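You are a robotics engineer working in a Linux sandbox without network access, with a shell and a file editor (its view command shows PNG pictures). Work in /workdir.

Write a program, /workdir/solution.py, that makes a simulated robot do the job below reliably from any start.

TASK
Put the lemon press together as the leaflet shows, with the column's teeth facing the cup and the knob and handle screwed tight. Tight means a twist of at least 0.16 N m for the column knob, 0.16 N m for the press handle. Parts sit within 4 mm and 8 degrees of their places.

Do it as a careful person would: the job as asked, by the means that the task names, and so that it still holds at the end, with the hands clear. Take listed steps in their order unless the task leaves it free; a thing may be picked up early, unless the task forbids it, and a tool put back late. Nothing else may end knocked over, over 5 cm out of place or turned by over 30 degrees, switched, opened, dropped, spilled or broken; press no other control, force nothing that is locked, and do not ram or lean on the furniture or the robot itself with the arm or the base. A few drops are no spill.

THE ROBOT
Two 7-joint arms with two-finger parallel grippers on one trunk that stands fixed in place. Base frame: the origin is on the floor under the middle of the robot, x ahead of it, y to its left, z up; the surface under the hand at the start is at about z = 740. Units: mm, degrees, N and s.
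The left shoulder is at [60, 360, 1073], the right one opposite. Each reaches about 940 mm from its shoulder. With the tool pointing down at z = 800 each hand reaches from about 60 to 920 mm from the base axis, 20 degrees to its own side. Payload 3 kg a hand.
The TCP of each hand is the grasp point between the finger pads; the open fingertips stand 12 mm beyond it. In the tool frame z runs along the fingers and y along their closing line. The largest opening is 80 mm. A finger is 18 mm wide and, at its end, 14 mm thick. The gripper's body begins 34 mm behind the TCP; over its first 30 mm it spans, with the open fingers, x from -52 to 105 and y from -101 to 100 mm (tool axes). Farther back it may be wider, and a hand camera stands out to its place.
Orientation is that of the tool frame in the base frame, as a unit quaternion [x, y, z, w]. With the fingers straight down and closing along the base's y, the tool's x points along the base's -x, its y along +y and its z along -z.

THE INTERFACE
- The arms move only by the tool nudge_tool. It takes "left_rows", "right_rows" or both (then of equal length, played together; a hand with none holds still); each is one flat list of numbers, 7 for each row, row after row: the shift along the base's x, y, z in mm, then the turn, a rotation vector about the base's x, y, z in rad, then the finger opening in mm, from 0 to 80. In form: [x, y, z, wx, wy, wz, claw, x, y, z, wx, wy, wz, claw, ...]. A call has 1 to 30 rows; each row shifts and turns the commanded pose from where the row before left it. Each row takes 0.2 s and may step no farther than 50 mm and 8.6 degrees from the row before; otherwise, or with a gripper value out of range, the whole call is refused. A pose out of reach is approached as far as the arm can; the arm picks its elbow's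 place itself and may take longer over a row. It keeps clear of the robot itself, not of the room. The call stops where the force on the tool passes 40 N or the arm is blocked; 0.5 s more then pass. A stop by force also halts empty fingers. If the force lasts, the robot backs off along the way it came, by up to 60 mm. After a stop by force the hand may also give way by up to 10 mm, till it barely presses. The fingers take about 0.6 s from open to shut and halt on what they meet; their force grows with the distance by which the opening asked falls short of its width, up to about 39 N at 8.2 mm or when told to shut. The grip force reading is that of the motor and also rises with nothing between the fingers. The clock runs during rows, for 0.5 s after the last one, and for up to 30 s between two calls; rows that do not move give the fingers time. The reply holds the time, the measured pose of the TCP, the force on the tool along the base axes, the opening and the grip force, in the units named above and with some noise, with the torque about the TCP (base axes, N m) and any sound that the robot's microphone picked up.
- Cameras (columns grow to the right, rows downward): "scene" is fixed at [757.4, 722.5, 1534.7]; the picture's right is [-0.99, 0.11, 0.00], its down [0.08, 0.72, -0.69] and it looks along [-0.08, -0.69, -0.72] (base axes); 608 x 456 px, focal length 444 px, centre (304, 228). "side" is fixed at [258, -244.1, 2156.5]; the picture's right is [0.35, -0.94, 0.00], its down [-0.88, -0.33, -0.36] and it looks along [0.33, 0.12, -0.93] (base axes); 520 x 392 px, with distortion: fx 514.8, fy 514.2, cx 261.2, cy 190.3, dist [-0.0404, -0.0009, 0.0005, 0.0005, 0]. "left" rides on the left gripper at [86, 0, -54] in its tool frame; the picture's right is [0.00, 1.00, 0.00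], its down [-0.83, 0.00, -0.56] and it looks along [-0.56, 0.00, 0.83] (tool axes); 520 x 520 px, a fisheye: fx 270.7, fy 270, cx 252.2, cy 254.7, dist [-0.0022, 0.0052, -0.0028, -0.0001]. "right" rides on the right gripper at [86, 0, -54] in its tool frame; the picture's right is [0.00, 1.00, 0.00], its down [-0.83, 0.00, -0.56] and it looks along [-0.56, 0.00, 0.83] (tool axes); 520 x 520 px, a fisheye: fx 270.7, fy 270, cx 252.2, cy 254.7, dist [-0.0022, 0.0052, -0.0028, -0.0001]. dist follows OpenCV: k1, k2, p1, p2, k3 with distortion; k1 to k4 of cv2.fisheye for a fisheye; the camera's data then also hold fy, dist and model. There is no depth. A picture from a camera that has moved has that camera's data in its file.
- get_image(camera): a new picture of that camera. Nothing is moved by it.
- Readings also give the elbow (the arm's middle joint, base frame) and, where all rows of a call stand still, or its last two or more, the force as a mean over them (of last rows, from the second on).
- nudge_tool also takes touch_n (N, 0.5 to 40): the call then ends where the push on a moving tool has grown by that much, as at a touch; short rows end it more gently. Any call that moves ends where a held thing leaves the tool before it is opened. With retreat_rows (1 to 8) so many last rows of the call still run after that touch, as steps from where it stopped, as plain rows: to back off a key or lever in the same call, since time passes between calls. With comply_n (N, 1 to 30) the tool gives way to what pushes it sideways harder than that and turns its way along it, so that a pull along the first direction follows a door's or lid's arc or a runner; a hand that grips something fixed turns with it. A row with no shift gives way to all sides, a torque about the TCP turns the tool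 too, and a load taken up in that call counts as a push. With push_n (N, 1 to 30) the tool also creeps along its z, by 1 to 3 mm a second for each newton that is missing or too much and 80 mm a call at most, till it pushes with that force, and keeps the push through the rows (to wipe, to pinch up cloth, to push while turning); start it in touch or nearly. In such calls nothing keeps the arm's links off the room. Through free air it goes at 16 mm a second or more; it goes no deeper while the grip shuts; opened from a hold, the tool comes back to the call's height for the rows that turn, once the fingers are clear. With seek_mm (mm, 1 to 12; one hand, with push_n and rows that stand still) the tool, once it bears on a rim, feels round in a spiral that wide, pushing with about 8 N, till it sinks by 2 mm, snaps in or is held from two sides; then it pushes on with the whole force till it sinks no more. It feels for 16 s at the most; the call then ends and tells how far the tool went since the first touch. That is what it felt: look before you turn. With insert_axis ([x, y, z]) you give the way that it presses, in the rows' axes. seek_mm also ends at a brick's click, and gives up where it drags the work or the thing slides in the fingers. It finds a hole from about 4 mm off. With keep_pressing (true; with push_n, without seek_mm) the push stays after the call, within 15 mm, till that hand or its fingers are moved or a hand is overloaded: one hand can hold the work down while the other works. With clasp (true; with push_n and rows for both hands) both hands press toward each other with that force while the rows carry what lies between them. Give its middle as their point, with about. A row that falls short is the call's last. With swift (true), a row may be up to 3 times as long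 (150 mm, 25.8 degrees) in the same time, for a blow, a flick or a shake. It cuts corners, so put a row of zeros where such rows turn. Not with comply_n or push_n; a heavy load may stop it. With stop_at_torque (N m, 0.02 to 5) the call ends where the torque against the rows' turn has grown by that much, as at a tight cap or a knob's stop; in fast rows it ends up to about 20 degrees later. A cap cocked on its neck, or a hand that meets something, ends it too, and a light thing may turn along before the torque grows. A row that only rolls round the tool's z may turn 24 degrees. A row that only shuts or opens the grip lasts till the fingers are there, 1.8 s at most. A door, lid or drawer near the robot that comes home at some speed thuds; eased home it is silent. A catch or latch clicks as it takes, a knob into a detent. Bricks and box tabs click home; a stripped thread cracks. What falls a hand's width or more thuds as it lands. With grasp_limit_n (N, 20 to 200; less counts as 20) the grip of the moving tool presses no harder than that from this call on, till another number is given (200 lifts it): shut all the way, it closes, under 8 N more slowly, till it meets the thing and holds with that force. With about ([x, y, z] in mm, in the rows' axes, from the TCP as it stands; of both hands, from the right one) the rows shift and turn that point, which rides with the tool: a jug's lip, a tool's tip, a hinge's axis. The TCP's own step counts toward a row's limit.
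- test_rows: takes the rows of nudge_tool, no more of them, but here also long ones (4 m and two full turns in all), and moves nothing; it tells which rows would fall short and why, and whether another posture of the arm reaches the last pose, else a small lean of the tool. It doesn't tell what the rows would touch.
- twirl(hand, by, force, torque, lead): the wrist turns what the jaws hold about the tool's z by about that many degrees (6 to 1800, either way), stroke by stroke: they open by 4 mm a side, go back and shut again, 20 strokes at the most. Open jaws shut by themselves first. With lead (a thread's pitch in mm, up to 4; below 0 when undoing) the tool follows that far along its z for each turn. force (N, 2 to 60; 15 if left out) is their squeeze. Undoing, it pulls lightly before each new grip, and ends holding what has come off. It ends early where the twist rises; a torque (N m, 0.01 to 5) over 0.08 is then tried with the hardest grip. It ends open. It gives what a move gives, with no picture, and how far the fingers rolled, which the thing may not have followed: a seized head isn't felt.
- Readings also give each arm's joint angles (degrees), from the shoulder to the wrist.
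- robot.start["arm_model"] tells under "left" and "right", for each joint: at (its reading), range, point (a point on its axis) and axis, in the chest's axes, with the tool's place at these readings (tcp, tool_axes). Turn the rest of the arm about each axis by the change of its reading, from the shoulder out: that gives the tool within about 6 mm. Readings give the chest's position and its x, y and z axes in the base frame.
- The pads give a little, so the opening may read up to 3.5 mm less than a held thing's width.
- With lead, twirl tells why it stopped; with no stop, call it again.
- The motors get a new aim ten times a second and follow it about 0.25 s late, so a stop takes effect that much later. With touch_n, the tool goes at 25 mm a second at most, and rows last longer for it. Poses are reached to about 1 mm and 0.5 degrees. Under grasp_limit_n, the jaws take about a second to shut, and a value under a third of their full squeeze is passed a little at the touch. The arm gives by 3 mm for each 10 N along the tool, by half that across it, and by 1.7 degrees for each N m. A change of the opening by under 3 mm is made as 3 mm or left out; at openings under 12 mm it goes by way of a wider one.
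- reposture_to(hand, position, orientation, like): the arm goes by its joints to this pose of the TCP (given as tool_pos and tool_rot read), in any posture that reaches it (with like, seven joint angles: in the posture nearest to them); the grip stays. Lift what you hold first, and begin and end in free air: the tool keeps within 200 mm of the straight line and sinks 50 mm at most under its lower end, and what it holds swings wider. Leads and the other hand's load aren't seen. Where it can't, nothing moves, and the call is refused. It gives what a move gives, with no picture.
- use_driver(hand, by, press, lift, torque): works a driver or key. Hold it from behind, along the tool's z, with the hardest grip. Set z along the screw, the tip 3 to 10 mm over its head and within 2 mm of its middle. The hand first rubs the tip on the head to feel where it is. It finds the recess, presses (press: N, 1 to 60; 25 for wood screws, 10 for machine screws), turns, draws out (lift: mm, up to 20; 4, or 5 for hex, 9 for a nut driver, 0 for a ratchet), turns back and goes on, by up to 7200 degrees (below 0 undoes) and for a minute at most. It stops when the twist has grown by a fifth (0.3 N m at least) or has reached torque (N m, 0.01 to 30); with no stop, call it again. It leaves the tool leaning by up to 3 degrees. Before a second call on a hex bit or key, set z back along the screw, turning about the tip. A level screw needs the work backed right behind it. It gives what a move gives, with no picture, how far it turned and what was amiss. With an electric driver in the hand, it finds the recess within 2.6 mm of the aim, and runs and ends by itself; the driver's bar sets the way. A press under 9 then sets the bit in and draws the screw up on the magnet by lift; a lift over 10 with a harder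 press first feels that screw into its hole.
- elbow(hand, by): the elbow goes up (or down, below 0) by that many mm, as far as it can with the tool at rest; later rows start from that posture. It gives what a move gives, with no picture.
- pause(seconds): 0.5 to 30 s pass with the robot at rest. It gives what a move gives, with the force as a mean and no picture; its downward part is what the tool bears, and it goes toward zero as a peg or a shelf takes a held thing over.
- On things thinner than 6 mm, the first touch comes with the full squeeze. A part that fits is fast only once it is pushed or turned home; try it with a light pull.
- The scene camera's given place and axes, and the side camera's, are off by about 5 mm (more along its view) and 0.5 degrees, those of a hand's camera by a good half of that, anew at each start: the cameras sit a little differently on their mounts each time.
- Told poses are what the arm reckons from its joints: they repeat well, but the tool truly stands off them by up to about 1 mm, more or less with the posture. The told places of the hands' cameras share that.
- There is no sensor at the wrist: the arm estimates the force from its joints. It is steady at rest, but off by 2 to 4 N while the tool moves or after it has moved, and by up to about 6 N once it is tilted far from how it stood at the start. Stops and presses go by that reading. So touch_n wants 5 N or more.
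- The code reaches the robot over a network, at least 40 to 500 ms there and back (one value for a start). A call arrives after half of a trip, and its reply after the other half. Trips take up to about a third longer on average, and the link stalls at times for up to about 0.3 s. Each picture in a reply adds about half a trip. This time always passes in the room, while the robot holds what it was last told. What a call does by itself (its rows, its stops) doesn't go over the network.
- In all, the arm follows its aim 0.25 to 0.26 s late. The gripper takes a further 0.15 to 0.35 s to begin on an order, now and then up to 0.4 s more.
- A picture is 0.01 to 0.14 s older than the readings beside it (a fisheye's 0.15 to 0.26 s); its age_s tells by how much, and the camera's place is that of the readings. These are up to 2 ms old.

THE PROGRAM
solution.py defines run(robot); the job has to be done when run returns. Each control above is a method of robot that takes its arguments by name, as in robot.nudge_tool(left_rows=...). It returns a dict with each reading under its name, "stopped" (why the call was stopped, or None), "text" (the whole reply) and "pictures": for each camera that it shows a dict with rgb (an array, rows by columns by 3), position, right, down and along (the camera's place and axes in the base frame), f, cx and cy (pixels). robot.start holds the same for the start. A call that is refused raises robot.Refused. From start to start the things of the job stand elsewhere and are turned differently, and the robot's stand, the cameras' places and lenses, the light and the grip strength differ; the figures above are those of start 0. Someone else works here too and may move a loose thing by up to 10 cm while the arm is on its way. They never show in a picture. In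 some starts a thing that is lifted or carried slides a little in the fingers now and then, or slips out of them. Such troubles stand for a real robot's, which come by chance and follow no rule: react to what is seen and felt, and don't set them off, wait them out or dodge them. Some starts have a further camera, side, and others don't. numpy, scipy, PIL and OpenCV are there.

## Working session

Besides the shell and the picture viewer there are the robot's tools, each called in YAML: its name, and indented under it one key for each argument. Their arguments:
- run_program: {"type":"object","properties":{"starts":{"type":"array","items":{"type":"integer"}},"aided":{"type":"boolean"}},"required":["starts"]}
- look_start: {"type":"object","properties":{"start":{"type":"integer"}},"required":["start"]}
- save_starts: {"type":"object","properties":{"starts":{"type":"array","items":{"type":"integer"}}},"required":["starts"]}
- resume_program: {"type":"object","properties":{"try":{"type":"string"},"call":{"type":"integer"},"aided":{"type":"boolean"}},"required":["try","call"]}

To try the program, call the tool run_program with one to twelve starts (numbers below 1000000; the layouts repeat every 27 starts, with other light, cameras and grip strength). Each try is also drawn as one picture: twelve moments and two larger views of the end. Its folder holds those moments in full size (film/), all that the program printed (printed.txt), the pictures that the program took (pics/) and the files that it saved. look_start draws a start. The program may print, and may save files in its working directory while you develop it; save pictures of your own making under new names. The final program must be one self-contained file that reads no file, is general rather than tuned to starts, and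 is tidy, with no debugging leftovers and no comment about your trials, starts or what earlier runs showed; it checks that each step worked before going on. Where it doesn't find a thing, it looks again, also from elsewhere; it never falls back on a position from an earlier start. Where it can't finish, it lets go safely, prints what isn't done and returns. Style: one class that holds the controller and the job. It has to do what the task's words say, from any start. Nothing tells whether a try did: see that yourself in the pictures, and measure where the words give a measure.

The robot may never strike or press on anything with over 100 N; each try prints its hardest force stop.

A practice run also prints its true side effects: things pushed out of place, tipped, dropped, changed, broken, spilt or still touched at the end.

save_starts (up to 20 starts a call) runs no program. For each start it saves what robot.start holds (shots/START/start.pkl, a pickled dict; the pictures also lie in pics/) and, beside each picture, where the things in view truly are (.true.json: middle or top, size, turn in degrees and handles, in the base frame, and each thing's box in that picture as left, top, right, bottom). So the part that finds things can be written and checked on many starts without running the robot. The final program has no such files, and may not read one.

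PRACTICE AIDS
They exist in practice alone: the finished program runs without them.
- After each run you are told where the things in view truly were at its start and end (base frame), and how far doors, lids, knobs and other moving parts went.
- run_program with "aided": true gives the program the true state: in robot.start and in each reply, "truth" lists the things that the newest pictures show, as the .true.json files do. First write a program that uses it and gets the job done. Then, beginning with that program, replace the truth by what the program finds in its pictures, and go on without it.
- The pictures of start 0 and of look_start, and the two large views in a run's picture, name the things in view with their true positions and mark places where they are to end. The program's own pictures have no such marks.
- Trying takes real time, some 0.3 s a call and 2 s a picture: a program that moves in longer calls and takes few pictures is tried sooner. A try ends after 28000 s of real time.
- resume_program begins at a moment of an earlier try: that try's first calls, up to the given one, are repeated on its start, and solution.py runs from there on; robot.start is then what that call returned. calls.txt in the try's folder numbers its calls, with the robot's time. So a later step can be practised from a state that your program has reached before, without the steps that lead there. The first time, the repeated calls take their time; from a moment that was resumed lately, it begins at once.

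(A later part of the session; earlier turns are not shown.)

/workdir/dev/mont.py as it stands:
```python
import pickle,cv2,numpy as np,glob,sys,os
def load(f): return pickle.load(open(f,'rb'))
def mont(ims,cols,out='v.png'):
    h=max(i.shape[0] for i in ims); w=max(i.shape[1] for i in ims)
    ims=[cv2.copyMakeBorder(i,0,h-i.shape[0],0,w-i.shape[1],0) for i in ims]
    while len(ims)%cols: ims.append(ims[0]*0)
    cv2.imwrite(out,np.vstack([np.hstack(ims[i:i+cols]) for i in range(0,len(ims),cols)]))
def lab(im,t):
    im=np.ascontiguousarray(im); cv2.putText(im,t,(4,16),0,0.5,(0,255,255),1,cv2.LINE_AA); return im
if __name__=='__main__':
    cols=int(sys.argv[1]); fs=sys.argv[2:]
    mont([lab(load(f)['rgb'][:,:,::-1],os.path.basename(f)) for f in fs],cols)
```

```bash
cd /workdir && cat src/30_vision.py && cat dev/shapes_src.txt && cat dev/eng.py
```

```text
# ---------------------------------------------------------------- fitting a shape to pictures

def to_pixels(view, points):
    """Where points of the base frame appear in a fisheye view."""
    local = (points - view.eye[:3, 3]) @ view.eye[:3, :3]
    off_axis = np.hypot(local[..., 0], local[..., 1]) + 1e-9
    angle = np.arctan2(off_axis, local[..., 2])
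    scale = angle * np.polyval([*view.dist[::-1], 1], angle ** 2) / off_axis
    return local[..., :2] * scale[..., None] * view.focal + view.centre


def in_picture(view, pixels, margin=4):
    inside = np.all((pixels > margin) & (pixels < np.array(view.rgb.shape[1::-1]) - 1 - margin), -1)
    return inside & (length(pixels - view.centre) < IMAGE_CIRCLE - margin)


def sample(image, pixels):
    pixels = pixels.astype(np.float32)
    return cv2.remap(image, pixels[..., 0], pixels[..., 1], cv2.INTER_LINEAR, borderMode=cv2.BORDER_REPLICATE)


def hidden(eye, points, faces):
    """Which points lie behind any of the triangles."""
    rays = (points - eye).astype(np.float32)
    a, b, c = (faces - eye).astype(np.float32).transpose(1, 0, 2)
    volume = np.sum(a * np.cross(c, b), 1)
    a, b, c, volume = (array[volume > 0] for array in (a, b, c, volume))
    u, v, w = (rays @ np.cross(p, q).T for p, q in ((b, a), (c, b), (a, c)))
    return np.any((u >= 0) & (v >= 0) & (w >= 0) & (u + v + w > volume), 1)


def visible_edges(shape, view, blockers):
    """Evenly spread points on the outline and the creases of a placed shape, with their normals in the picture."""
    eye = view.eye[:3, 3]
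    start, end, first, second = shape.edges.transpose(1, 0, 2)
    facing = [np.sum(normal * (eye - start), 1) > 0 for normal in (first, second)]
    outline = facing[0] != facing[1]
    chosen = np.flatnonzero(outline | (facing[0] & (np.sum(first * second, 1) < CREASE)))
    run = np.r_[0, np.cumsum(length(to_pixels(view, end[chosen]) - to_pixels(view, start[chosen])))]
    spacing = max(3.0, run[-1] / 500)
    marks = np.arange(spacing / 2, run[-1], spacing)
    slot = np.searchsorted(run, marks) - 1
    index, share = chosen[slot], (marks - run[slot]) / np.diff(run)[slot]
    points = start[index] + share[:, None] * (end - start)[index]
    outward = unit(first + second)[index]
    pixels = to_pixels(view, points)
    seen = in_picture(view, pixels)
    seen[seen] = ~hidden(eye, (points + 0.4 * outward)[seen], np.concatenate([shape.faces, *blockers]))
    along = unit(to_pixels(view, points + 0.1 * unit(end - start)[index]) - pixels)
    normals = np.c_[-along[:, 1], along[:, 0]]
    normals *= np.where(np.sum(normals * (to_pixels(view, points + 0.1 * outward) - pixels), 1) < 0, -1, 1)[:, None]
    tones = np.where(outline[index], shape.edge_tones[index], -1)
    return Record(points=points[seen], pixels=pixels[seen], normals=normals[seen], tones=tones[seen],
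                  index=index[seen], share=share[seen], whole=len(points))


def orangeness(colour):
    return (colour[..., 0] - colour[..., 1]) / (colour[..., 0] + 20)


def edge_strength(view, edges, reach):
    """How much the picture looks like the wanted edge, in half pixels across each edge point."""
    steps = np.arange(-2 * reach - 2, 2 * reach + 3) / 2
    across = edges.pixels[:, None] + steps[:, None] * edges.normals[:, None]
    along = (edges.normals @ [[0, 1], [-1, 0]])[:, None]
    colour = sum(sample(view.rgb, across + side * along) for side in (-1.2, 0, 1.2)) / 3
    rise = (colour[:, 4:] - colour[:, :-4]) + (colour[:, 3:-1] - colour[:, 1:-3])
    strength = length(rise) / (colour.mean((1, 2))[:, None] + 25)
    dark, orange = edges.tones == DARK, edges.tones == ORANGE
    strength[dark] *= np.where(rise[dark].sum(-1) > 0, 1, 0.3)
    strength[orange] *= np.where(orangeness(colour[orange, :-4]) > ORANGENESS, 1, 0.3)
    return strength


def saturated(strength):
    return strength ** 2 / (strength ** 2 + CLEAR_EDGE ** 2)


def nearest_edge(strength):
    """For each row, the offset (pixels) of the best peak near the middle, and how clear it is."""
    before, peak, after = strength[:, :-2], strength[:, 1:-1], strength[:, 2:]
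    offsets = (np.arange(peak.shape[1]) - peak.shape[1] // 2) / 2
    merit = ((peak >= before) & (peak > after)) * np.sqrt(peak) * np.exp(-(offsets / 2.5) ** 2)
    best = np.arange(len(peak)), merit.argmax(1)
    finer = (before - after)[best] / np.minimum((before - 2 * peak + after)[best], -1e-6) / 4
    found = merit[best] > 0
    return (offsets[best[1]] + finer) * found, saturated(peak[best]) * found


def edge_slopes(view, edges, axes):
    """Pixels that each edge point moves across itself for a mm or a degree along or about the axes."""
    arms = edges.points - axes[:3, 3]
    motions = [np.broadcast_to(axis, arms.shape) for axis in axes[:3, :3].T]
    motions += [np.radians(np.cross(axis, arms)) for axis in axes[:3, :3].T]
    moved = to_pixels(view, edges.points + 0.05 * np.array(motions))
    return np.sum((moved - edges.pixels) * edges.normals, -1).T / 0.05


def search_step(slopes, strength, reach):
    """The step, in spreads of the prior, that lays most edge points on edges; tried on a lattice."""
    _, sizes, directions = np.linalg.svd(slopes / math.sqrt(len(slopes)), full_matrices=False)
    spans = np.minimum(2.5 * sizes, reach)
    pitch = 0.8
    while np.prod(2 * (spans // pitch) + 1) > 6000:
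        pitch *= 1.1
    ticks = [np.arange(-(span // pitch), span // pitch + 1) * pitch / (size + 1e-9) for span, size in zip(spans, sizes)]
    steps = np.array(list(itertools.product(*ticks))) @ directions
    merit = np.sqrt(saturated(strength)).astype(np.float32)
    merit = cv2.GaussianBlur(merit, (0, 1), pitch) - cv2.GaussianBlur(merit, (0, 1), 8 + 2 * pitch)
    merit[:, [0, -1]] = 0
    some = np.arange(0, len(slopes), 1 + len(slopes) // 500)
    slots = np.clip(np.rint(2 * (steps @ slopes[some].T + reach)), 0, 4 * reach).astype(np.int32)
    return steps[np.argmax(merit[some, slots].mean(1) - 0.004 * np.sum(steps ** 2, 1))]


def fit(sights, axes, spread, reach):
    """Finds the motion that lays a shape's edges on those of the pictures.

    Each sight is a view, the shape as it is expected, and the triangles that may hide it. The spread tells
    how far the shape may be off: mm along the axes and degrees about them. Edges are sought within reach pixels.
    """
    spread, state = np.array(spread, float), np.zeros(6)
    result = Record(motion=np.eye(4), match=0.0, seen=0.0)
    for span in [reach] * (reach > 4) + [max(4, reach // 2)] * (reach > 12) + [4] * 4:
        slopes, strength, whole = [], [], 0
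        for view, shape, blockers in sights:
            edges = visible_edges(placed(shape, result.motion), view, blockers)
            whole += edges.whole
            if len(edges.points):
                slopes.append(edge_slopes(view, edges, axes) * spread)
                strength.append(edge_strength(view, edges, span))
        if sum(map(len, slopes)) < 15:
            return Record(motion=np.eye(4), match=0.0, seen=0.0)
        slopes, strength = np.concatenate(slopes), np.concatenate(strength)
        if span > 4:
            state = state + search_step(slopes, strength, span)
        else:
            offsets, clearness = nearest_edge(strength)
            step = np.zeros(6)
            for scale in (1.5, 1.0, 0.7, 0.6):
                agree = clearness / (1 + ((offsets - slopes @ step) / scale) ** 2) ** 2
                weighted = slopes.T * agree / 1.2 ** 2
                step = np.linalg.solve(weighted @ slopes + np.eye(6), weighted @ offsets - state)
            state = state + step
            result.match = np.mean(np.sqrt(clearness) * np.exp(-(offsets - slopes @ step) ** 2 / 1.5))
            result.seen = len(slopes) / whole
        result.motion = axes @ frame(*(state * spread).reshape(2, 3)) @ inverse(axes)
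    return result

foot = joined(
    squared(ORANGE, [(0, 0), ({a=59.50}, 0), ({a}, 10), ({a}-2, 12), (0, 12)], (0, -45), 25, ({c=18.76}, {c}, {d=42.57}, {d})),
    squared(ORANGE, [({e=19.80}, 12), ({e}, 71), ({e}-1, 72), (10.6, 72), ({h=9.30}, 71), ({h}, 12)], corners=1.2),
    turned(ORANGE, [({r=32.80}, 12), ({r}, {z=15.50}), ({s=28.40}, {z}), ({s}, 12)], (0, -70)))
cup = turned(STEEL, [(0, 0), ({b=26.80}, 0), ({t=27.60}, 52), ({t}-0.2, 52), ({b}-0.4, 2), (0, 2)])
column = joined(
    squared(STEEL, [(0, 0), ({a=8.80}, 0), ({a}, {t=190.00}), (0, {t})]),
    squared(DARK, [(0, {b=76.50}), ({c=13.80}, {b}), ({c}, {u=83.00}), (0, {u})]),
    turned(STEEL, [(0, 189), ({r=3.70}, 189), ({r}, {s=202.00}), (0, {s})], sides=16))
arm = joined(
    squared(ORANGE, [({e=17.80}, 0), ({e}, 25), ({e}-1, 26), (10.6, 26), ({h=9.30}, 25), ({h}, 0)], corners=1.2),
    turned(ORANGE, [({r=46.00}, 0), ({r}, {z=11.70}), ({s=35.90}, {z}), ({s}, 0)], (0, -70)),
    box(ORANGE, -{w=11.80}, {w}, -28, -16, 0, {z}-0.5))
funnel = joined(
    turned(STEEL, [(0, 0), (5, 0), (6, 8), ({m=29.00}, {n=23.50}), (35, 36), ({t=40.80}, 48), ({t}-0.2, 48), (34.5, 36), ({m}-0.5, {n}), (4, 9), (0, 9)]),
    box(DARK, 40, {63.10}, -{w=6.80}, {w}, {37.20}, {46.80}))
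strainer = turned(STEEL, [(0, 0), ({r=37.20}, 0), ({r}, {t=2.05}), ({19.41}, {t}), ({19.87}, 12), ({17.25}, 21), ({9.97}, 29), (0, 36)])
spring = turned(DARK, [({r=17.61}, {b=1.47}), ({r}, {t=33.67}), ({s=14.77}, {t}), ({s}, {b})])
head = joined(
    squared(ORANGE, [({e=18.59}, 0), ({e}, {t=33.80}-1), ({e}-1, {t}), (10.6, {t}), ({h=9.49}, {t}-1), ({h}, 0)], corners=1.2),
    squared(ORANGE, [(0, {b=23.80}), ({w=8.80}, {b}), ({w}, {u=35.80}-1.5), ({w}-1.5, {u}), (0, {u})], (0, {-49.66}), {22.96}, 2),
    turned(STEEL, [(0, 0), ({34.30}, 0), ({32.68}, 9), ({27.55}, 18), ({18.39}, 25), (0, 28)], (0, -70)),
    placed(turned(ORANGE, [(0, 17), ({r=15.02}, 17), ({r}, {l=52.10}), (0, {l})], sides=24), frame((0, 0, {16.80}), (0, 90, 0))),
    turned(STEEL, [(0, 28), ({f=9.99}, 28), ({f}, {g=35.08}), ({s=3.60}, {g}), ({s}, {k=47.00}), (0, {k})], ({41.05}, 0), 16))
knob = turned(DARK, [(0, 0), ({r=14.89}, 0), ({r}, {15.79}), ({10.51}, 20), (0, 20)])
handle = joined(
    turned(STEEL, [(0, 0), ({r=9.48}, 0), ({r}, {13.93}), ({s=4.86}, {20.63}), ({s}, 65), (0, 65)], sides=24),
    turned(DARK, [(0, {b=62.59}), ({9.08}, {b}), ({g=12.76}, {66.81}), ({g}, {111.23}), ({9.60}, 115), (0, 115)]))
block = box(WOOD, -75, 75, -40, 40, 0, 36)
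finger = joined(
    box(DARK, -{w=8.88}, {w}, {0.53}, {p=9.48}, {b=-9.03}, {t=9.07}),
    box(PAPER, -{v=8.90}, {v}, {p}, {o=14.47}, {b}, {t}),
    placed(prism(PAPER, [({p}, {b}), ({18.59}, {-24.27}), ({26.92}, {-25.06}), ({16.74}, {b})], -{k=9.67}, {k}), frame(turn=(69.282, 69.282, 69.282))))
import sys,re,glob,pickle,os
sys.path.insert(0,'/workdir/dev'); sys.path.insert(0,'/workdir')
from mont import *
for f in ('10_geometry','25_consts','30_vision'): exec(compile(open(f'/workdir/src/{f}.py').read(),f,'exec'))
def parse(path='/workdir/dev/shapes_src.txt'):
    out={}
    for m in re.finditer(r'^(\w+) = (.*?)(?=^\w+ = |\Z)',open(path).read(),re.S|re.M):
        names={}; vals=[]; labs=[]
        def sub(k):
            t=k.group(1)
            if t in names: return f'P[{names[t]}]'
            n,_,v=t.rpartition('='); vals.append(float(v)); labs.append(n)
            if n: names[n]=len(vals)-1
            return f'P[{len(vals)-1}]'
        out[m.group(1)]=Record(code=re.sub(r'\{([^}]*)\}',sub,m.group(2)).strip(),vals=np.array(vals),labs=labs,text=m.group(2))
    return out
def build(s,P=None): return eval(s.code,globals(),{'P':s.vals if P is None else P})
def retext(s):
    it=iter(s.vals); seen=set()
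    def sub(k):
        t=k.group(1)
        if t in seen: return k.group(0)
        n,_,v=t.rpartition('='); seen.add(n); return '{'+(n+'=' if n else '')+f'{next(it):.2f}'+'}'
    return re.sub(r'\{([^}]*)\}',sub,s.text)
MOUNT=frame((86.5,0,-54.6)); MOUNT[:3,:3]=np.array([[0,1,0],[-.827,0,-.5622],[-.5622,0,.827]]).T
def mkview(p):
    told=np.eye(4); told[:3,:3]=np.array([p['right'],p['down'],p['along']]).T; told[:3,3]=p['position']
    tool=np.eye(4); tool[:3,3],tool[:3,:3]=p['tool']
    return Record(rgb=p['rgb'].astype(np.float32),eye=tool@MOUNT,told=told,tool=tool,gap=p['gap'],hand=p['cam'],focal=np.array([p['f'],p['fy']]),centre=np.array([p['cx'],p['cy']]),dist=list(p['dist']),truth={t['name']:t for t in p.get('truth') or []})
def LV(run,n): v=mkview(load(glob.glob(f'/workdir/runs/{run}*/{n:03d}_*.pkl')[0])); v.id=f'{run},{n}'; return v
NAMES=dict(foot='press foot',cup='juice cup',column='toothed column',arm='ring arm',funnel='juice funnel',strainer='strainer cone',spring='return spring',head='press head',knob='column knob',handle='press handle',block='drying block',leaflet='press leaflet')
OFF={'foot':(0,45),'arm':(0,49),'funnel':(-11.5,0),'head':(-10.5,43.5)}
def tpose(n,t): return standing(*t['centre'][:2],t['foot_top_z'][0],t['yaw'])@frame((*OFF.get(n,(0,0)),0))
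def hand_faces(v):
    g=v.gap/2
    s=joined(box(0,-11,11,g-1,g+16,-12,13.5),box(0,-11,11,-g-16,-g+1,-12,13.5),box(0,-12,12,g+5,g+28,-40,-8),box(0,-12,12,-g-28,-g-5,-40,-8),box(0,-30,23,-104,104,-50,-35))
    return apply(v.tool,s.faces)
def overlay(v,items,S=600,pad=15):
    pts=[]
    for shape,bl in items:
        e=visible_edges(shape,v,bl)
        if len(e.points): o,c=nearest_edge(edge_strength(v,e,4)); pts.append(np.c_[e.pixels,o,c])
    pts=np.concatenate(pts) if pts else np.array([[0,0,9,0],[520,520,9,0.]])
    lo,hi=pts[:,:2].min(0)-pad,pts[:,:2].max(0)+pad; k=S/max(hi-lo); c=(lo+hi)/2
    M=np.array([[k,0,S/2-k*c[0]],[0,k,S/2-k*c[1]]])
    im=cv2.warpAffine(np.ascontiguousarray(v.rgb[:,:,::-1]).astype(np.uint8),M,(S,S),flags=cv2.INTER_CUBIC)
    for x,y,o,cl in pts:
        col=(255,255,0) if cl<.15 else (0,255,0) if abs(o)<.8 else (255,0,255)
        cv2.circle(im,tuple(np.rint((M@[x,y,1])*16).astype(int)),20,col,-1,cv2.LINE_AA,4)
    return lab(im,getattr(v,'id',''))
```

```bash
cd /workdir && cat dev/ba.py && cat dev/t3.py && cat dev/z3.py
```

```text
from eng import *
import scipy.sparse as sp, scipy.sparse.linalg as sla, time
def rundir(s): return glob.glob(f'/workdir/runs/01[567]_start{s}')[0]
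class BA:
    """bodies: dict key->Record(name,T0,sig,x); views with .cam key; obs (view, bodykey, [occluder keys])"""
    def __init__(s,S,free=(),told=False):
        s.S=S; s.free=free; s.told=told; s.bodies={}; s.obs=[]; s.views=[]
        s.cams=pickle.load(open('cams.pkl','rb')) if os.path.exists('cams.pkl') else {}
        s.P0={n:S[n].vals.copy() for n in S}; s.vsig=np.array([.35,.35,.35,.06,.06,.06]); s.fixcam=False
    def view(s,v,start):
        v.cam=(start,v.hand); v.x=np.zeros(6); s.cams.setdefault(v.cam,np.zeros(6)); s.views.append(v); s.seteye(v); return v
    def seteye(s,v):
        v.eye=(v.told if s.told else v.tool@MOUNT)@frame(*s.cams[v.cam].reshape(2,3))@frame(*v.x.reshape(2,3))
        v.tool2=v.eye@inverse(MOUNT@frame(*s.cams[v.cam].reshape(2,3)))
    def body(s,key,name,T,sig): 
        if key not in s.bodies: s.bodies[key]=Record(name=name,T0=T,sig=np.array(sig,float),x=np.zeros(6))
    def T(s,k): b=s.bodies[k]; return b.T0@frame(*b.x.reshape(2,3))
    def meshes(s):
        s.M={n:build(s.S[n]) for n in s.S}; s.D={}
        for n in s.free:
            P=s.S[n].vals; D=[]
            for i in range(len(P)):
                m=build(s.S[n],P+np.eye(len(P))[i]*1e-4)
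                D.append((m.edges[:,:2]-s.M[n].edges[:,:2])/1e-4 if m.edges.shape==s.M[n].edges.shape else s.M[n].edges[:,:2]*0)
            s.D[n]=np.array(D)
    def blockers(s,v,occ): return [hand_faces(v)]*(not hasattr(v,'own'))+[apply(s.T(k),s.M[s.bodies[k].name].faces) for k in occ]
    def step(s,scale=1.0,reach=4,wide=2.5):
        s.meshes(); idx={}; pri=[]; cur=[]
        def add(k,sig,x): idx[k]=np.arange(len(pri),len(pri)+len(sig)); pri.extend(sig); cur.extend(x)
        for k in {v.cam for v in s.views}: add(('c',k),[1e-3]*6 if s.fixcam else [3,3,4,.4,.4,.4],s.cams[k]*(not s.fixcam))
        for i,v in enumerate(s.views): add(('v',id(v)),s.vsig*(.02 if hasattr(v,'own') else 1),v.x)
        for k,b in s.bodies.items(): add(('b',k),b.sig,b.x)
        for n in s.free: add(('s',n),[1.5]*len(s.P0[n]),(s.S[n].vals-s.P0[n]))
        N=len(pri); rows=[np.arange(N)]; cols=[np.arange(N)]; vals=[1/np.array(pri)**2]; g=-np.array(cur)/np.array(pri)**2; st={}
        for v,k,occ in s.obs:
            b=s.bodies[k]; T=s.T(k); e=visible_edges(placed(s.M[b.name],T),v,s.blockers(v,occ))
            if len(e.points)<8: continue
            o,c=nearest_edge(edge_strength(v,e,reach))
            Jb=edge_slopes(v,e,T); Jc=-edge_slopes(v,e,v.eye); J=[Jb,Jc,Jc]; I=[idx['b',k],idx['c',v.cam],idx['v',id(v)]]
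            if b.name in s.free:
                D=s.D[b.name][:,e.index]; d=D[:,:,0]+(D[:,:,1]-D[:,:,0])*e.share[:,None]
                J.append(np.einsum('pnk,nk->np',d,Jb[:,:3])); I.append(idx['s',b.name])
            J=np.hstack(J); I=np.concatenate(I); w=c/(1+(o/scale)**2)**2
            rows.append(np.repeat(I,len(I))); cols.append(np.tile(I,len(I))); vals.append(((J.T*w)@J).ravel()); g[I]+=(J.T*w)@o
            st.setdefault(b.name,[]).append(np.mean(np.sqrt(c)*np.exp(-o**2/1.5)))
        d=sla.spsolve(sp.csc_matrix((np.concatenate(vals),(np.concatenate(rows),np.concatenate(cols)))),g)*1.3
        for (t,k),I in idx.items():
            if t=='c': s.cams[k]=s.cams[k]+d[I]
            if t=='b': s.bodies[k].x+=d[I]
            if t=='s': s.S[k].vals=s.S[k].vals+d[I]
        for v in s.views: v.x+=d[idx['v',id(v)]]; s.seteye(v)
        print(' '.join(f'{n}:{np.mean(x):.2f}' for n,x in st.items()),'verr',np.std([v.x for v in s.views],0).round(2))
    def initcam(s):
        s.meshes()
        for cam in {v.cam for v in s.views}:
            if s.cams[cam].any(): continue
            for span in (16,8):
                J=[];St=[]; sig=np.array([2,2,3,.3,.3,.3])
                for v,k,occ in s.obs:
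                    if v.cam!=cam: continue
                    e=visible_edges(placed(s.M[s.bodies[k].name],s.T(k)),v,[hand_faces(v)])
                    if len(e.points)>8: J.append(-edge_slopes(v,e,v.eye)*sig); St.append(edge_strength(v,e,span))
                s.cams[cam]=s.cams[cam]+sig*search_step(np.vstack(J),np.vstack(St),span)
                for v in s.views: s.seteye(v)
    def show(s,v,k,S=480):
        occ=[o for w,kk,o in s.obs if w is v and kk==k][0]
        return overlay(v,[(placed(s.M[s.bodies[k].name],s.T(k)),s.blockers(v,occ))],S)
    def savecams(s): pickle.dump(s.cams,open('cams.pkl','wb'))
    def saveshapes(s): open('shapes_src.txt','w').write(''.join(f'{n} = {retext(s.S[n])}' for n in s.S))
    def add_truth(s,v,start,names,tag=None,maxd=520,loose=1):
        """parts as the picture's own truth list has them"""
        keys={}
        for n in s.S:
            t=v.truth.get(NAMES.get(n))
            if not t or t['tilt']>3: continue
            k=(start,n,tuple(t['centre']),t['yaw']); keys[n]=k
            ontable=t['foot_top_z'][0]==740; xy=1.5 if n in('arm','head','funnel') else .5
            zs=.02 if ontable else .4; ts=.02 if ontable else .6
            s.body(k,n,tpose(n,t),[xy*loose,xy*loose,zs,ts,ts,.4*loose])
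        for n in names:
            if n in keys and length(s.T(keys[n])[:3,3]-v.eye[:3,3])<maxd:
                c=s.T(keys[n])[:2,3]
                s.obs.append((v,keys[n],[k for m,k in keys.items() if m!=n and length(s.T(k)[:2,3]-c)<130]))
def closeups(B,names):
    for k in range(28): B.add_truth(B.view(LV('005',k),0),0,names,maxd=330)
    for k in range(5,14): B.add_truth(B.view(LV('006',k),4),4,names,maxd=330)
    for run in ('008','010','011'):
        for f in sorted(glob.glob(f'/workdir/runs/{run}*/*.pkl')):
            if re.search('pre_|rel_|side_(spring|head|done)',f) and not (run=='010' and int(f.split('/')[-1][:3])>9): B.add_truth(B.view(LV(run,int(f.split('/')[-1][:3])),3),3,names,maxd=330)
def survey(B,starts,names):
    for s in starts:
        for k in range(8):
            v=mkview(load(glob.glob(rundir(s)+f'/{k:03d}*.pkl')[0])); v.id=f's{s},{k}'; B.add_truth(B.view(v,s),s,names)
def fingers(B,v):
    w=Record(**vars(v)); w.tool=np.eye(4); w.told=MOUNT; w.own=True; w.x=np.zeros(6); B.views.append(w); B.seteye(w)
    for side in (0,180):
        k=(id(w),'finger',side); B.body(k,'finger',standing(0,0,0,side)@frame((0,v.gap/2,0)),[.005]*6); B.obs.append((w,k,[]))
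    return w
from ba import *
S=parse(); names=['foot','knob','handle','block','strainer','arm','cup']
B=BA(S,[]); survey(B,range(27),names); B.initcam()
for sc in (2,1.5,1): B.step(sc)
B.savecams(); X=np.array(list(B.cams.values())); print(X.mean(0).round(2),X.std(0).round(2),abs(X).max(0).round(2))
V=list(B.views); B.obs=[]; B.views=[]; B.bodies={}; B.free=['finger']; B.fixcam=True
for v in V: fingers(B,v)
for sc in (3,2,2,1.5,1,1): B.step(sc,6 if sc>1.5 else 4)
B.saveshapes(); print(retext(S['finger'])); B.meshes()
mont([B.show(*B.obs[i][:2]) for i in (0,5,20,25,61,64,101,138)],4,'/workdir/v.png')
from geo import *
def crop(run,n,cx,cy,r=100,S=600):
    p=L(run,n); im=cv2.copyMakeBorder(p['rgb'][:,:,::-1],200,200,200,200,0)[cy-r+200:cy+r+200,cx-r+200:cx+r+200]
    return lab(cv2.resize(im,(S,S),interpolation=cv2.INTER_CUBIC),f'{run} {n}')
if __name__=='__main__':
    a=sys.argv[1:]; mont([crop(x.split(',')[0],*map(int,x.split(',')[1:])) for x in a],3,'/workdir/v.png')
```

```bash
cd /workdir && cat dev/xlib.py dev/alib.py dev/e9.py dev/mont.py dev/geo.py; cat dev/e5.py dev/e6.py dev/e7.py dev/e8.py; ls runs; ls runs/015_start0
```

```text
import numpy as np, pickle, math, time, os
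from scipy.spatial.transform import Rotation as Rot
DOWN=np.diag([-1.,1,-1])
def Rz(d): return Rot.from_euler('z',d,degrees=True).as_matrix()
def Ry(d): return Rot.from_euler('y',d,degrees=True).as_matrix()
def Rx(d): return Rot.from_euler('x',d,degrees=True).as_matrix()
CAM=np.array([86.,0,-54])
class X:
    def __init__(s,robot):
        s.r=robot; s.last=dict(robot.start); s.gap={h:min(80,s.last[h+'_finger_gap']) for h in('left','right')}
        s.n=0; s.truth={}; s.upd(robot.start)
    def upd(s,r):
        s.last.update(r)
        for t in r.get('truth',[]) or []:
            if isinstance(t,dict): s.truth[t['name']]=t
        return r
    def pose(s,h): return np.array(s.last[h+'_tool_pos'],float),Rot.from_quat(s.last[h+'_tool_rot']).as_matrix()
    def st(s,h,tag=''):
        p,R=s.pose(h); l=s.last
        e=Rot.from_matrix(R@DOWN.T).as_euler('xyz',degrees=True)
        print(f"{tag} t={l['clock']} {h} p={p} rpy={e.round(1)} F={l[h+'_wrist_force']} T={l[h+'_torque']} gap={l[h+'_finger_gap']} gf={l[h+'_grip_force']} q={l[h+'_joint angles']} stop={l['stopped']}")
    def rows(s,h,rows,**k):
        return s.upd(s.r.nudge_tool(**{h+'_rows':[float(v) for r in rows for v in r]},**k))
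    def go(s,h,p=None,R=None,gap=None,step=40,astep=8,**k):
        p0,R0=s.pose(h)
        p=p0 if p is None else np.array(p,float); R=R0 if R is None else R
        if gap is not None: s.gap[h]=gap
        w=Rot.from_matrix(R@R0.T).as_rotvec(); d=p-p0
        n=max(1,math.ceil(np.linalg.norm(d)/step),math.ceil(np.degrees(np.linalg.norm(w))/astep))
        rows=[[*(d/n),*(w/n),s.gap[h]]]*n
        while rows:
            r=s.rows(h,rows[:30],**k); rows=rows[30:]
            if r['stopped']: break
        return r
    def by(s,h,d,**k):
        return s.go(h,s.pose(h)[0]+np.array(d,float),**k)
    def grip(s,h,g,**k):
        s.gap[h]=g
        return s.rows(h,[[0]*6+[g]],**k)
    def pic(s,cam,name=None):
        r=s.upd(s.r.get_image(camera=cam)); p=dict(r['pictures'][cam])
        if cam in('left','right'): p['tool']=s.pose(cam); p['gap']=s.last[cam+'_finger_gap']; p['q']=s.last[cam+'_joint angles']
        p['truth']=r.get('truth'); p['cam']=cam
        pickle.dump(p,open(f'{s.n:03d}_{name or cam}.pkl','wb')); s.n+=1
        return p
    def look(s,h,c,R,name=None):
        s.go(h,np.array(c,float)-R@CAM,R); s.st(h,name or ''); return s.pic(h,name)
OFF={'press foot':(0,45),'ring arm':(0,51),'juice funnel':(-11.5,0),'press head':(-10.5,43.5)}
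PARK={'left':[520,400,1080],'right':[520,-400,1080]}
class A(X):
    def frame(s,n):
        t=s.truth[n]; R=Rz(t['yaw']); o=np.array(t['centre'])+R@[*OFF.get(n,(0,0)),0]; o[2]=t['foot_top_z'][0]; return o,t['yaw']
    def yaw(s,h):
        if not hasattr(s,'yw'): s.yw={'left':0,'right':0}
        R=s.pose(h)[1]@DOWN.T; y=np.degrees(np.arctan2(R[1,0],R[0,0])); q=s.last[h+'_joint angles'][6]
        ref=(q-15) if h=='left' else (15-q)
        return y+360*round((ref-y)/360)
    def to(s,h,p,yaw,**k):
        y0=s.yaw(h); p0=s.pose(h)[0]; n=max(1,math.ceil(abs(yaw-y0)/120))
        for i in range(1,n+1): r=s.go(h,p0+(np.array(p)-p0)*i/n,Rz(y0+(yaw-y0)*i/n)@DOWN,**k)
        return r
    def fine(s,h,p,yaw):
        for i in range(4):
            s.to(h,p,yaw)
            if np.linalg.norm(s.pose(h)[0]-p)<0.5: break
    def up(s,h,z=1060): s.go(h,[*s.pose(h)[0][:2],z],step=25)
    def wrap(s,h,y,sym=360):
        c=-50 if h=='left' else 50
        if sym<360: c=0
        return y+sym*round((c-y)/sym)
    def show(s,n): t=s.truth[n]; print('   ',n,t['centre'],t['yaw'],'tilt',t['tilt'],t['foot_top_z'])
    def pick(s,h,n,loc,ryaw,gap,sym=360,yaw=None,**k):
        o,y=s.frame(n); p=o+Rz(y)@np.array(loc,float); ty=s.wrap(h,y+ryaw,sym) if yaw is None else yaw
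        s.up(h); s.to(h,[p[0],p[1],1060],ty,gap=gap); s.fine(h,p+[0,0,50],ty); s.pic(h,'pre_'+n.split()[-1])
        s.go(h,p,Rz(ty)@DOWN,step=8,touch_n=8); s.st(h,'at '+n)
        s.grip(h,0,**k); s.st(h,'grip'); s.pic(h,'grip_'+n.split()[-1])
        s.rel=(Rz(-y)@(s.pose(h)[0]-o),s.yaw(h)-y)
        s.by(h,[0,0,45],step=5); s.upd(s.r.pause(seconds=.6)); s.st(h,'lifted'); s.pic(h,'held_'+n.split()[-1]); s.show(n)
    def side(s,h,n,c):
        o='left' if h=='right' else 'right'; sg=1 if o=='right' else -1
        R=Rz(90*sg)@Ry(-30)@DOWN
        s.look(o,np.array(c)+[0,-sg*300,20],R,'side_'+n)
    def park(s,h): s.up(h,1100); s.to(h,PARK[h],0)
    def place(s,h,n,o,y,hover,depth,free=False,safe=1060,**k):
        rp,ry=s.rel
        if free: ty=y; y=ty-ry
        else: ty=s.wrap(h,y+ry)
        p=np.array(o,float)+Rz(y)@rp
        s.up(h,safe); s.to(h,[p[0],p[1],safe],ty,step=25); s.fine(h,p+[0,0,hover],ty); s.st(h,'hover'); s.pic(h,'hover_'+n.split()[-1]); s.show(n)
        r=s.go(h,p+[0,0,-depth],Rz(ty)@DOWN,step=3,touch_n=7); s.st(h,f'down aim {p}'); s.pic(h,'down_'+n.split()[-1]); s.show(n)
    def release(s,h,n,extra=12):
        s.grip(h,min(80,s.last[h+'_finger_gap']+extra)); print('   ',[l for l in s.last['text'].split('\n') if 'sound' in l or 'hear' in l]); s.by(h,[0,0,50],step=8); s.pic(h,'rel_'+n.split()[-1]); s.show(n); s.up(h,1100)
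def both(x,pl,pr,gap=80):
    dl=np.array(pl)-x.pose('left')[0]; dr=np.array(pr)-x.pose('right')[0]
    n=math.ceil(max(np.linalg.norm(dl),np.linalg.norm(dr))/45)
    x.upd(x.r.nudge_tool(left_rows=([*(dl/n),0,0,0,gap]*n+[0,0,0,0,0,0,gap]),right_rows=([*(dr/n),0,0,0,gap]*n+[0,0,0,0,0,0,gap])))
    x.pic('left'); x.pic('right')
def run(robot):
    x=X(robot); print(x.pose('left')[0],x.pose('right')[0])
    pickle.dump(robot.start,open('start.pkl','wb'))
    both(x,[640,110,1040],[640,-430,1040])
    both(x,[790,250,1040],[770,-260,1040],50)
    both(x,[640,470,1040],[640,-70,1040],20)
    both(x,[560,290,1040],[560,-250,1040])
import pickle,cv2,numpy as np,glob,sys,os
def load(f): return pickle.load(open(f,'rb'))
def mont(ims,cols,out='v.png'):
    h=max(i.shape[0] for i in ims); w=max(i.shape[1] for i in ims)
    ims=[cv2.copyMakeBorder(i,0,h-i.shape[0],0,w-i.shape[1],0) for i in ims]
    while len(ims)%cols: ims.append(ims[0]*0)
    cv2.imwrite(out,np.vstack([np.hstack(ims[i:i+cols]) for i in range(0,len(ims),cols)]))
def lab(im,t):
    im=np.ascontiguousarray(im); cv2.putText(im,t,(4,16),0,0.5,(0,255,255),1,cv2.LINE_AA); return im
if __name__=='__main__':
    cols=int(sys.argv[1]); fs=sys.argv[2:]
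    mont([lab(load(f)['rgb'][:,:,::-1],os.path.basename(f)) for f in fs],cols)
import numpy as np, cv2, pickle, glob, sys
from scipy.spatial.transform import Rotation as Rot
sys.path.insert(0,'/workdir/dev'); sys.path.insert(0,'/workdir')
from mont import *
def Rz(d): return Rot.from_euler('z',d,degrees=True).as_matrix()
def proj(p,P):
    M=np.array([p['right'],p['down'],p['along']]); c=(P-p['position'])@M.T
    r=np.hypot(c[...,0],c[...,1])+1e-9; th=np.arctan2(r,c[...,2]); k=p['dist']; t2=th*th
    d=th*(1+t2*(k[0]+t2*(k[1]+t2*(k[2]+t2*k[3]))))/r
    return np.stack([p['f']*c[...,0]*d+p['cx'],p['fy']*c[...,1]*d+p['cy']],-1)
def rect(p,o,ex,ey,w,h,s=4,grid=10):
    u,v=np.meshgrid((np.arange(w*s)+.5)/s-w/2,h/2-(np.arange(h*s)+.5)/s)
    P=np.array(o,float)+u[...,None]*ex+v[...,None]*ey
    q=proj(p,P).astype(np.float32)
    im=cv2.remap(np.ascontiguousarray(p['rgb'][:,:,::-1]),q[...,0],q[...,1],cv2.INTER_CUBIC)
    ov=im.copy()
    for g in range(-200,201,grid):
        col=(0,255,255) if g==0 else (0,255,0) if g%50==0 else (255,255,255)
        cv2.line(ov,(int((g+w/2)*s),0),(int((g+w/2)*s),h*s),col,1); cv2.line(ov,(0,int((h/2-g)*s)),(w*s,int((h/2-g)*s)),col,1)
    return cv2.addWeighted(im,.75,ov,.25,0)
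def top(p,t,z,w,h,s=4):
    R=Rz(t['yaw']); return rect(p,[*t['centre'][:2],z],R[:,0],R[:,1],w,h,s)
def L(run,n): return load(glob.glob(f'/workdir/runs/{run}*/{n:03d}_*.pkl')[0])
OFF={'press foot':(0,45),'ring arm':(0,51),'juice funnel':(-11.5,0),'press head':(-10.5,43.5)}
PARK={'left':[520,400,1080],'right':[520,-400,1080]}
class A(X):
    def frame(s,n):
        t=s.truth[n]; R=Rz(t['yaw']); o=np.array(t['centre'])+R@[*OFF.get(n,(0,0)),0]; o[2]=t['foot_top_z'][0]; return o,t['yaw']
    def yaw(s,h):
        if not hasattr(s,'yw'): s.yw={'left':0,'right':0}
        R=s.pose(h)[1]@DOWN.T; y=np.degrees(np.arctan2(R[1,0],R[0,0])); q=s.last[h+'_joint angles'][6]
        ref=(q-15) if h=='left' else (15-q)
        return y+360*round((ref-y)/360)
    def to(s,h,p,yaw,**k):
        y0=s.yaw(h); p0=s.pose(h)[0]; n=max(1,math.ceil(abs(yaw-y0)/120))
        for i in range(1,n+1): r=s.go(h,p0+(np.array(p)-p0)*i/n,Rz(y0+(yaw-y0)*i/n)@DOWN,**k)
        return r
    def fine(s,h,p,yaw):
        for i in range(4):
            s.to(h,p,yaw)
            if np.linalg.norm(s.pose(h)[0]-p)<0.5: break
    def up(s,h,z=1060): s.go(h,[*s.pose(h)[0][:2],z],step=25)
    def wrap(s,h,y,sym=360):
        c=-50 if h=='left' else 50
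        if sym<360: c=0
        return y+sym*round((c-y)/sym)
    def show(s,n): t=s.truth[n]; print('   ',n,t['centre'],t['yaw'],'tilt',t['tilt'],t['foot_top_z'])
    def pick(s,h,n,loc,ryaw,gap,sym=360,yaw=None,**k):
        o,y=s.frame(n); p=o+Rz(y)@np.array(loc,float); ty=s.wrap(h,y+ryaw,sym) if yaw is None else yaw
        s.up(h); s.to(h,[p[0],p[1],1060],ty,gap=gap); s.fine(h,p+[0,0,50],ty); s.pic(h,'pre_'+n.split()[-1])
        s.go(h,p,Rz(ty)@DOWN,step=8,touch_n=8); s.st(h,'at '+n)
        s.grip(h,0,**k); s.st(h,'grip'); s.pic(h,'grip_'+n.split()[-1])
        s.rel=(Rz(-y)@(s.pose(h)[0]-o),s.yaw(h)-y)
        s.by(h,[0,0,45],step=5); s.upd(s.r.pause(seconds=.6)); s.st(h,'lifted'); s.pic(h,'held_'+n.split()[-1]); s.show(n)
    def side(s,h,n,c):
        o='left' if h=='right' else 'right'; sg=1 if o=='right' else -1
        R=Rz(90*sg)@Ry(-30)@DOWN
        s.look(o,np.array(c)+[0,-sg*300,20],R,'side_'+n)
    def park(s,h): s.up(h,1100); s.to(h,PARK[h],0)
    def place(s,h,n,o,y,hover,depth,free=False,safe=1060,**k):
        rp,ry=s.rel
        if free: ty=y; y=ty-ry
        else: ty=s.wrap(h,y+ry)
        p=np.array(o,float)+Rz(y)@rp
        s.up(h,safe); s.to(h,[p[0],p[1],safe],ty,step=25); s.fine(h,p+[0,0,hover],ty); s.st(h,'hover'); s.pic(h,'hover_'+n.split()[-1]); s.show(n)
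        r=s.go(h,p+[0,0,-depth],Rz(ty)@DOWN,step=3,touch_n=7); s.st(h,f'down aim {p}'); s.pic(h,'down_'+n.split()[-1]); s.show(n)
    def release(s,h,n,extra=12):
        s.grip(h,min(80,s.last[h+'_finger_gap']+extra)); print('   ',[l for l in s.last['text'].split('\n') if 'sound' in l or 'hear' in l]); s.by(h,[0,0,50],step=8); s.pic(h,'rel_'+n.split()[-1]); s.show(n); s.up(h,1100)
def run(robot):
    x=A(robot); T=x.truth
    x.park('right')
    x.pick('left','press foot',(0,0,55),90,60,sym=180)
    x.rel=(x.rel[0],x.rel[1])
    p=np.array([710,20,740.]); ty=x.yaw('left')+(-90-x.frame('press foot')[1])
    x.to('left',[710,20,810],ty,step=10); x.by('left',[0,0,-20],step=2,touch_n=15); x.release('left','press foot')
    o,y=x.frame('press foot'); Rf=Rz(y)
    n='juice cup'; x.pick('left',n,(0,0,38),0,80,yaw=0); x.place('left',n,o+Rf@[0,-72,12],0,15,4,free=True); x.release('left',n)
    n='toothed column'; x.pick('left',n,(0,0,176),90,40,sym=180)
    x.up('left',1060); x.to('left',[650,20,1060],0); x.side('left','col',[650,20,950]); x.park('right')
    x.place('left',n,o+[0,0,12],y,70,14); x.release('left',n)
    n='ring arm'; x.pick('left',n,(41,-72,13),90,30)
    x.place('left',n,o+[0,0,90],y,135,10); x.release('left',n); x.park('left')
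    n='juice funnel'; x.pick('right',n,(54,0,45),0,35,sym=180)
    x.up('right',1000); x.to('right',[600,-20,1000],0); x.side('right','funnel',[600,-20,960]); x.park('left')
    x.place('right',n,o+Rf@[0,-72,75],y,50,15); x.release('right',n)
def snd(x): print('   ',[l for l in x.last['text'].split('\n') if not l.startswith(('left_','right_','chest','clock'))])
def side(x,o,c,name,d=260,tilt=40):
    sg=1 if o=='right' else -1
    x.grip(o,80); x.look(o,np.array(c)+[0,-sg*d,0],Rz(90*sg)@Ry(-tilt)@DOWN,'side_'+name)
def run(robot):
    x=A(robot); T=x.truth
    x.park('right'); x.grip('left',80); x.grip('right',80); x.pic('right'); x.pic('left'); x.pic('scene')
    o,y=np.array([710,20,740.]),-90; Rf=Rz(y)
    n='strainer cone'; x.pick('right',n,(0,0,23),0,60,yaw=0)
    x.place('right',n,o+Rf@[0,-70,105],0,30,15,free=True); x.release('right',n,6); x.park('right')
    n='return spring'; x.pick('left',n,(0,0,36),0,55,yaw=-90)
    x.place('left',n,o+Rf@[0,0,121+27],0,75,0,free=True); x.release('left',n,8); x.park('left')
    n='press head'; x.pick('right',n,(0,-30,37),90,35)
    x.up('right',1040); x.to('right',[620,-60,1040],0); side(x,'left',[620,-60,990],'head');x.to('right',[620,-60,1040],90); x.pic('left','side_head'); x.park('left')
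    x.place('right',n,o+Rf@[0,0,157],y,65,10); x.release('right',n,8)
    n='column knob'; x.pick('right',n,(0,0,15),0,50,yaw=0)
    x.up('right',1040); x.to('right',[620,-60,1060],0); side(x,'left',[620,-60,1000],'knob',200,56); x.park('left')
    x.place('right',n,o+Rf@[0,0,212],0,12,12,free=True)
    side(x,'left',[710,20,950],'knob_on',280); x.park('left')
    for by in (90,360,720):
        x.upd(robot.twirl(hand='right',by=by,force=20,torque=0.22,lead=1.25)); snd(x); x.st('right','twirl'); x.pic('right','twirl'); x.show(n)
    x.release('right',n,8); x.park('right')
    n='press handle'; x.pick('left',n,(0,0,100),0,45,yaw=0)
    x.up('left',1060); x.to('left',[620,60,1100],0); side(x,'right',[620,60,970],'handle',200,56); x.park('right')
    x.place('left',n,o+Rf@[40,0,202],0,15,12,free=True,safe=1090)
    x.grip('left',33); x.upd(robot.pause(seconds=2)); x.pic('left','free'); x.show(n)
    for by in (90,360,720):
        x.upd(robot.twirl(hand='left',by=by,force=20,torque=0.22,lead=1.25)); snd(x); x.st('left','twirl'); x.pic('left','twirl'); x.show(n)
    x.release('left',n,8); x.park('left')
def snd(x): print('   ',[l for l in x.last['text'].split('\n') if not l.startswith(('left_','right_','chest','clock'))])
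def side(x,o,c,name,d=260,tilt=40):
    sg=1 if o=='right' else -1
    x.grip(o,80); x.look(o,np.array(c)+[0,-sg*d,0],Rz(90*sg)@Ry(-tilt)@DOWN,'side_'+name)

def run(robot):
    x=A(robot); T=x.truth
    x.grip('left',80); x.grip('right',80); x.pic('right'); x.pic('left'); x.pic('scene')
    o,y=np.array([710,20,740.]),-90; Rf=Rz(y)
    n='return spring'; x.pick('left',n,(0,0,36),0,55,yaw=80)
    x.place('left',n,o+Rf@[0,0,121+34],0,70,0,free=True); x.release('left',n,8); x.park('left')
    side(x,'left',[710,20,950],'spring',200,30); x.park('left')
    n='press head'; x.pick('right',n,(0,-30,37),90,35)
    x.place('right',n,o+Rf@[0,0,157],y,65,10); x.release('right',n,8); x.park('right')
    side(x,'right',[710,20,980],'head',200,30); x.park('right')
    n='column knob'; x.pick('right',n,(0,0,15),0,50,yaw=0)
    x.place('right',n,o+Rf@[0,0,212],0,12,12,free=True)
    for by in (1440,720,360):
        x.upd(robot.twirl(hand='right',by=by,force=20,torque=0.22,lead=1.25)); snd(x); x.st('right','twirl'); x.pic('right','twirl'); x.show(n)
    x.release('right',n,8); x.park('right')
    n='press handle'; x.pick('left',n,(0,0,100),0,45,yaw=0)
    x.place('left',n,o+Rf@[40,0,202],0,15,12,free=True,safe=1090)
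    x.grip('left',80); x.upd(robot.pause(seconds=5)); x.pic('left','free'); x.show(n)
    x.grip('left',36)
    for by in (1440,720,360):
        x.upd(robot.twirl(hand='left',by=by,force=20,torque=0.22,lead=1.25)); snd(x); x.st('left','twirl'); x.pic('left','twirl'); x.show(n)
    x.release('left',n,8); x.park('left')
    side(x,'left',[710,20,980],'done',200,30); x.park('left')
    side(x,'right',[710,20,980],'done',220,30); x.park('right')
def snd(x): 
    l=[l for l in x.last['text'].split('\n') if not l.startswith(('left_','right_','chest','clock','left j','right j'))]
    if l: print('   ',l)
def run(robot):
    x=A(robot); T=x.truth; n='press handle'
    x.gap['left']=0
    x.pic('left'); x.show(n); x.show('press head')
    for dx,dy in [(3,0),(2,0),(1,0),(0,0),(-1,0),(-2,0),(-3,0),(0,3),(0,2),(0,1),(0,-1),(0,-2),(0,-3),(0,0)]:
        x.go('left',[*x.pose('left')[0][:2],1048]); x.fine('left',np.array([708.5+dx,-20.5+dy,1048]),0); p0=x.pose('left')[0]
        x.by('left',[0,0,-12],step=1,touch_n=6); l=x.last; x.pic('left'); t=T[n]
        print(dx,dy,p0,l['left_tool_pos'],l['left_wrist_force'],t['centre'],t['tilt'],t['foot_top_z'],T['press head']['centre'],T['press head']['foot_top_z'])
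002_start1
004_start0
005_start0
006_start4
007_start14
008_start3
009_start3
010_start3
011_start3
012_start3
013_start3
014_start3
015_start0
015_start1
015_start10
015_start11
015_start2
015_start3
015_start4
015_start5
015_start6
015_start7
015_start8
015_start9
016_start12
016_start13
016_start14
016_start15
016_start16
016_start17
016_start18
016_start19
017_start20
017_start21
017_start22
017_start23
017_start24
017_start25
017_start26
000_left.pkl
001_right.pkl
002_left.pkl
003_right.pkl
004_left.pkl
005_right.pkl
006_left.pkl
007_right.pkl
calls.txt
film
film.png
pics
printed.txt
solution.py
start.pkl
```

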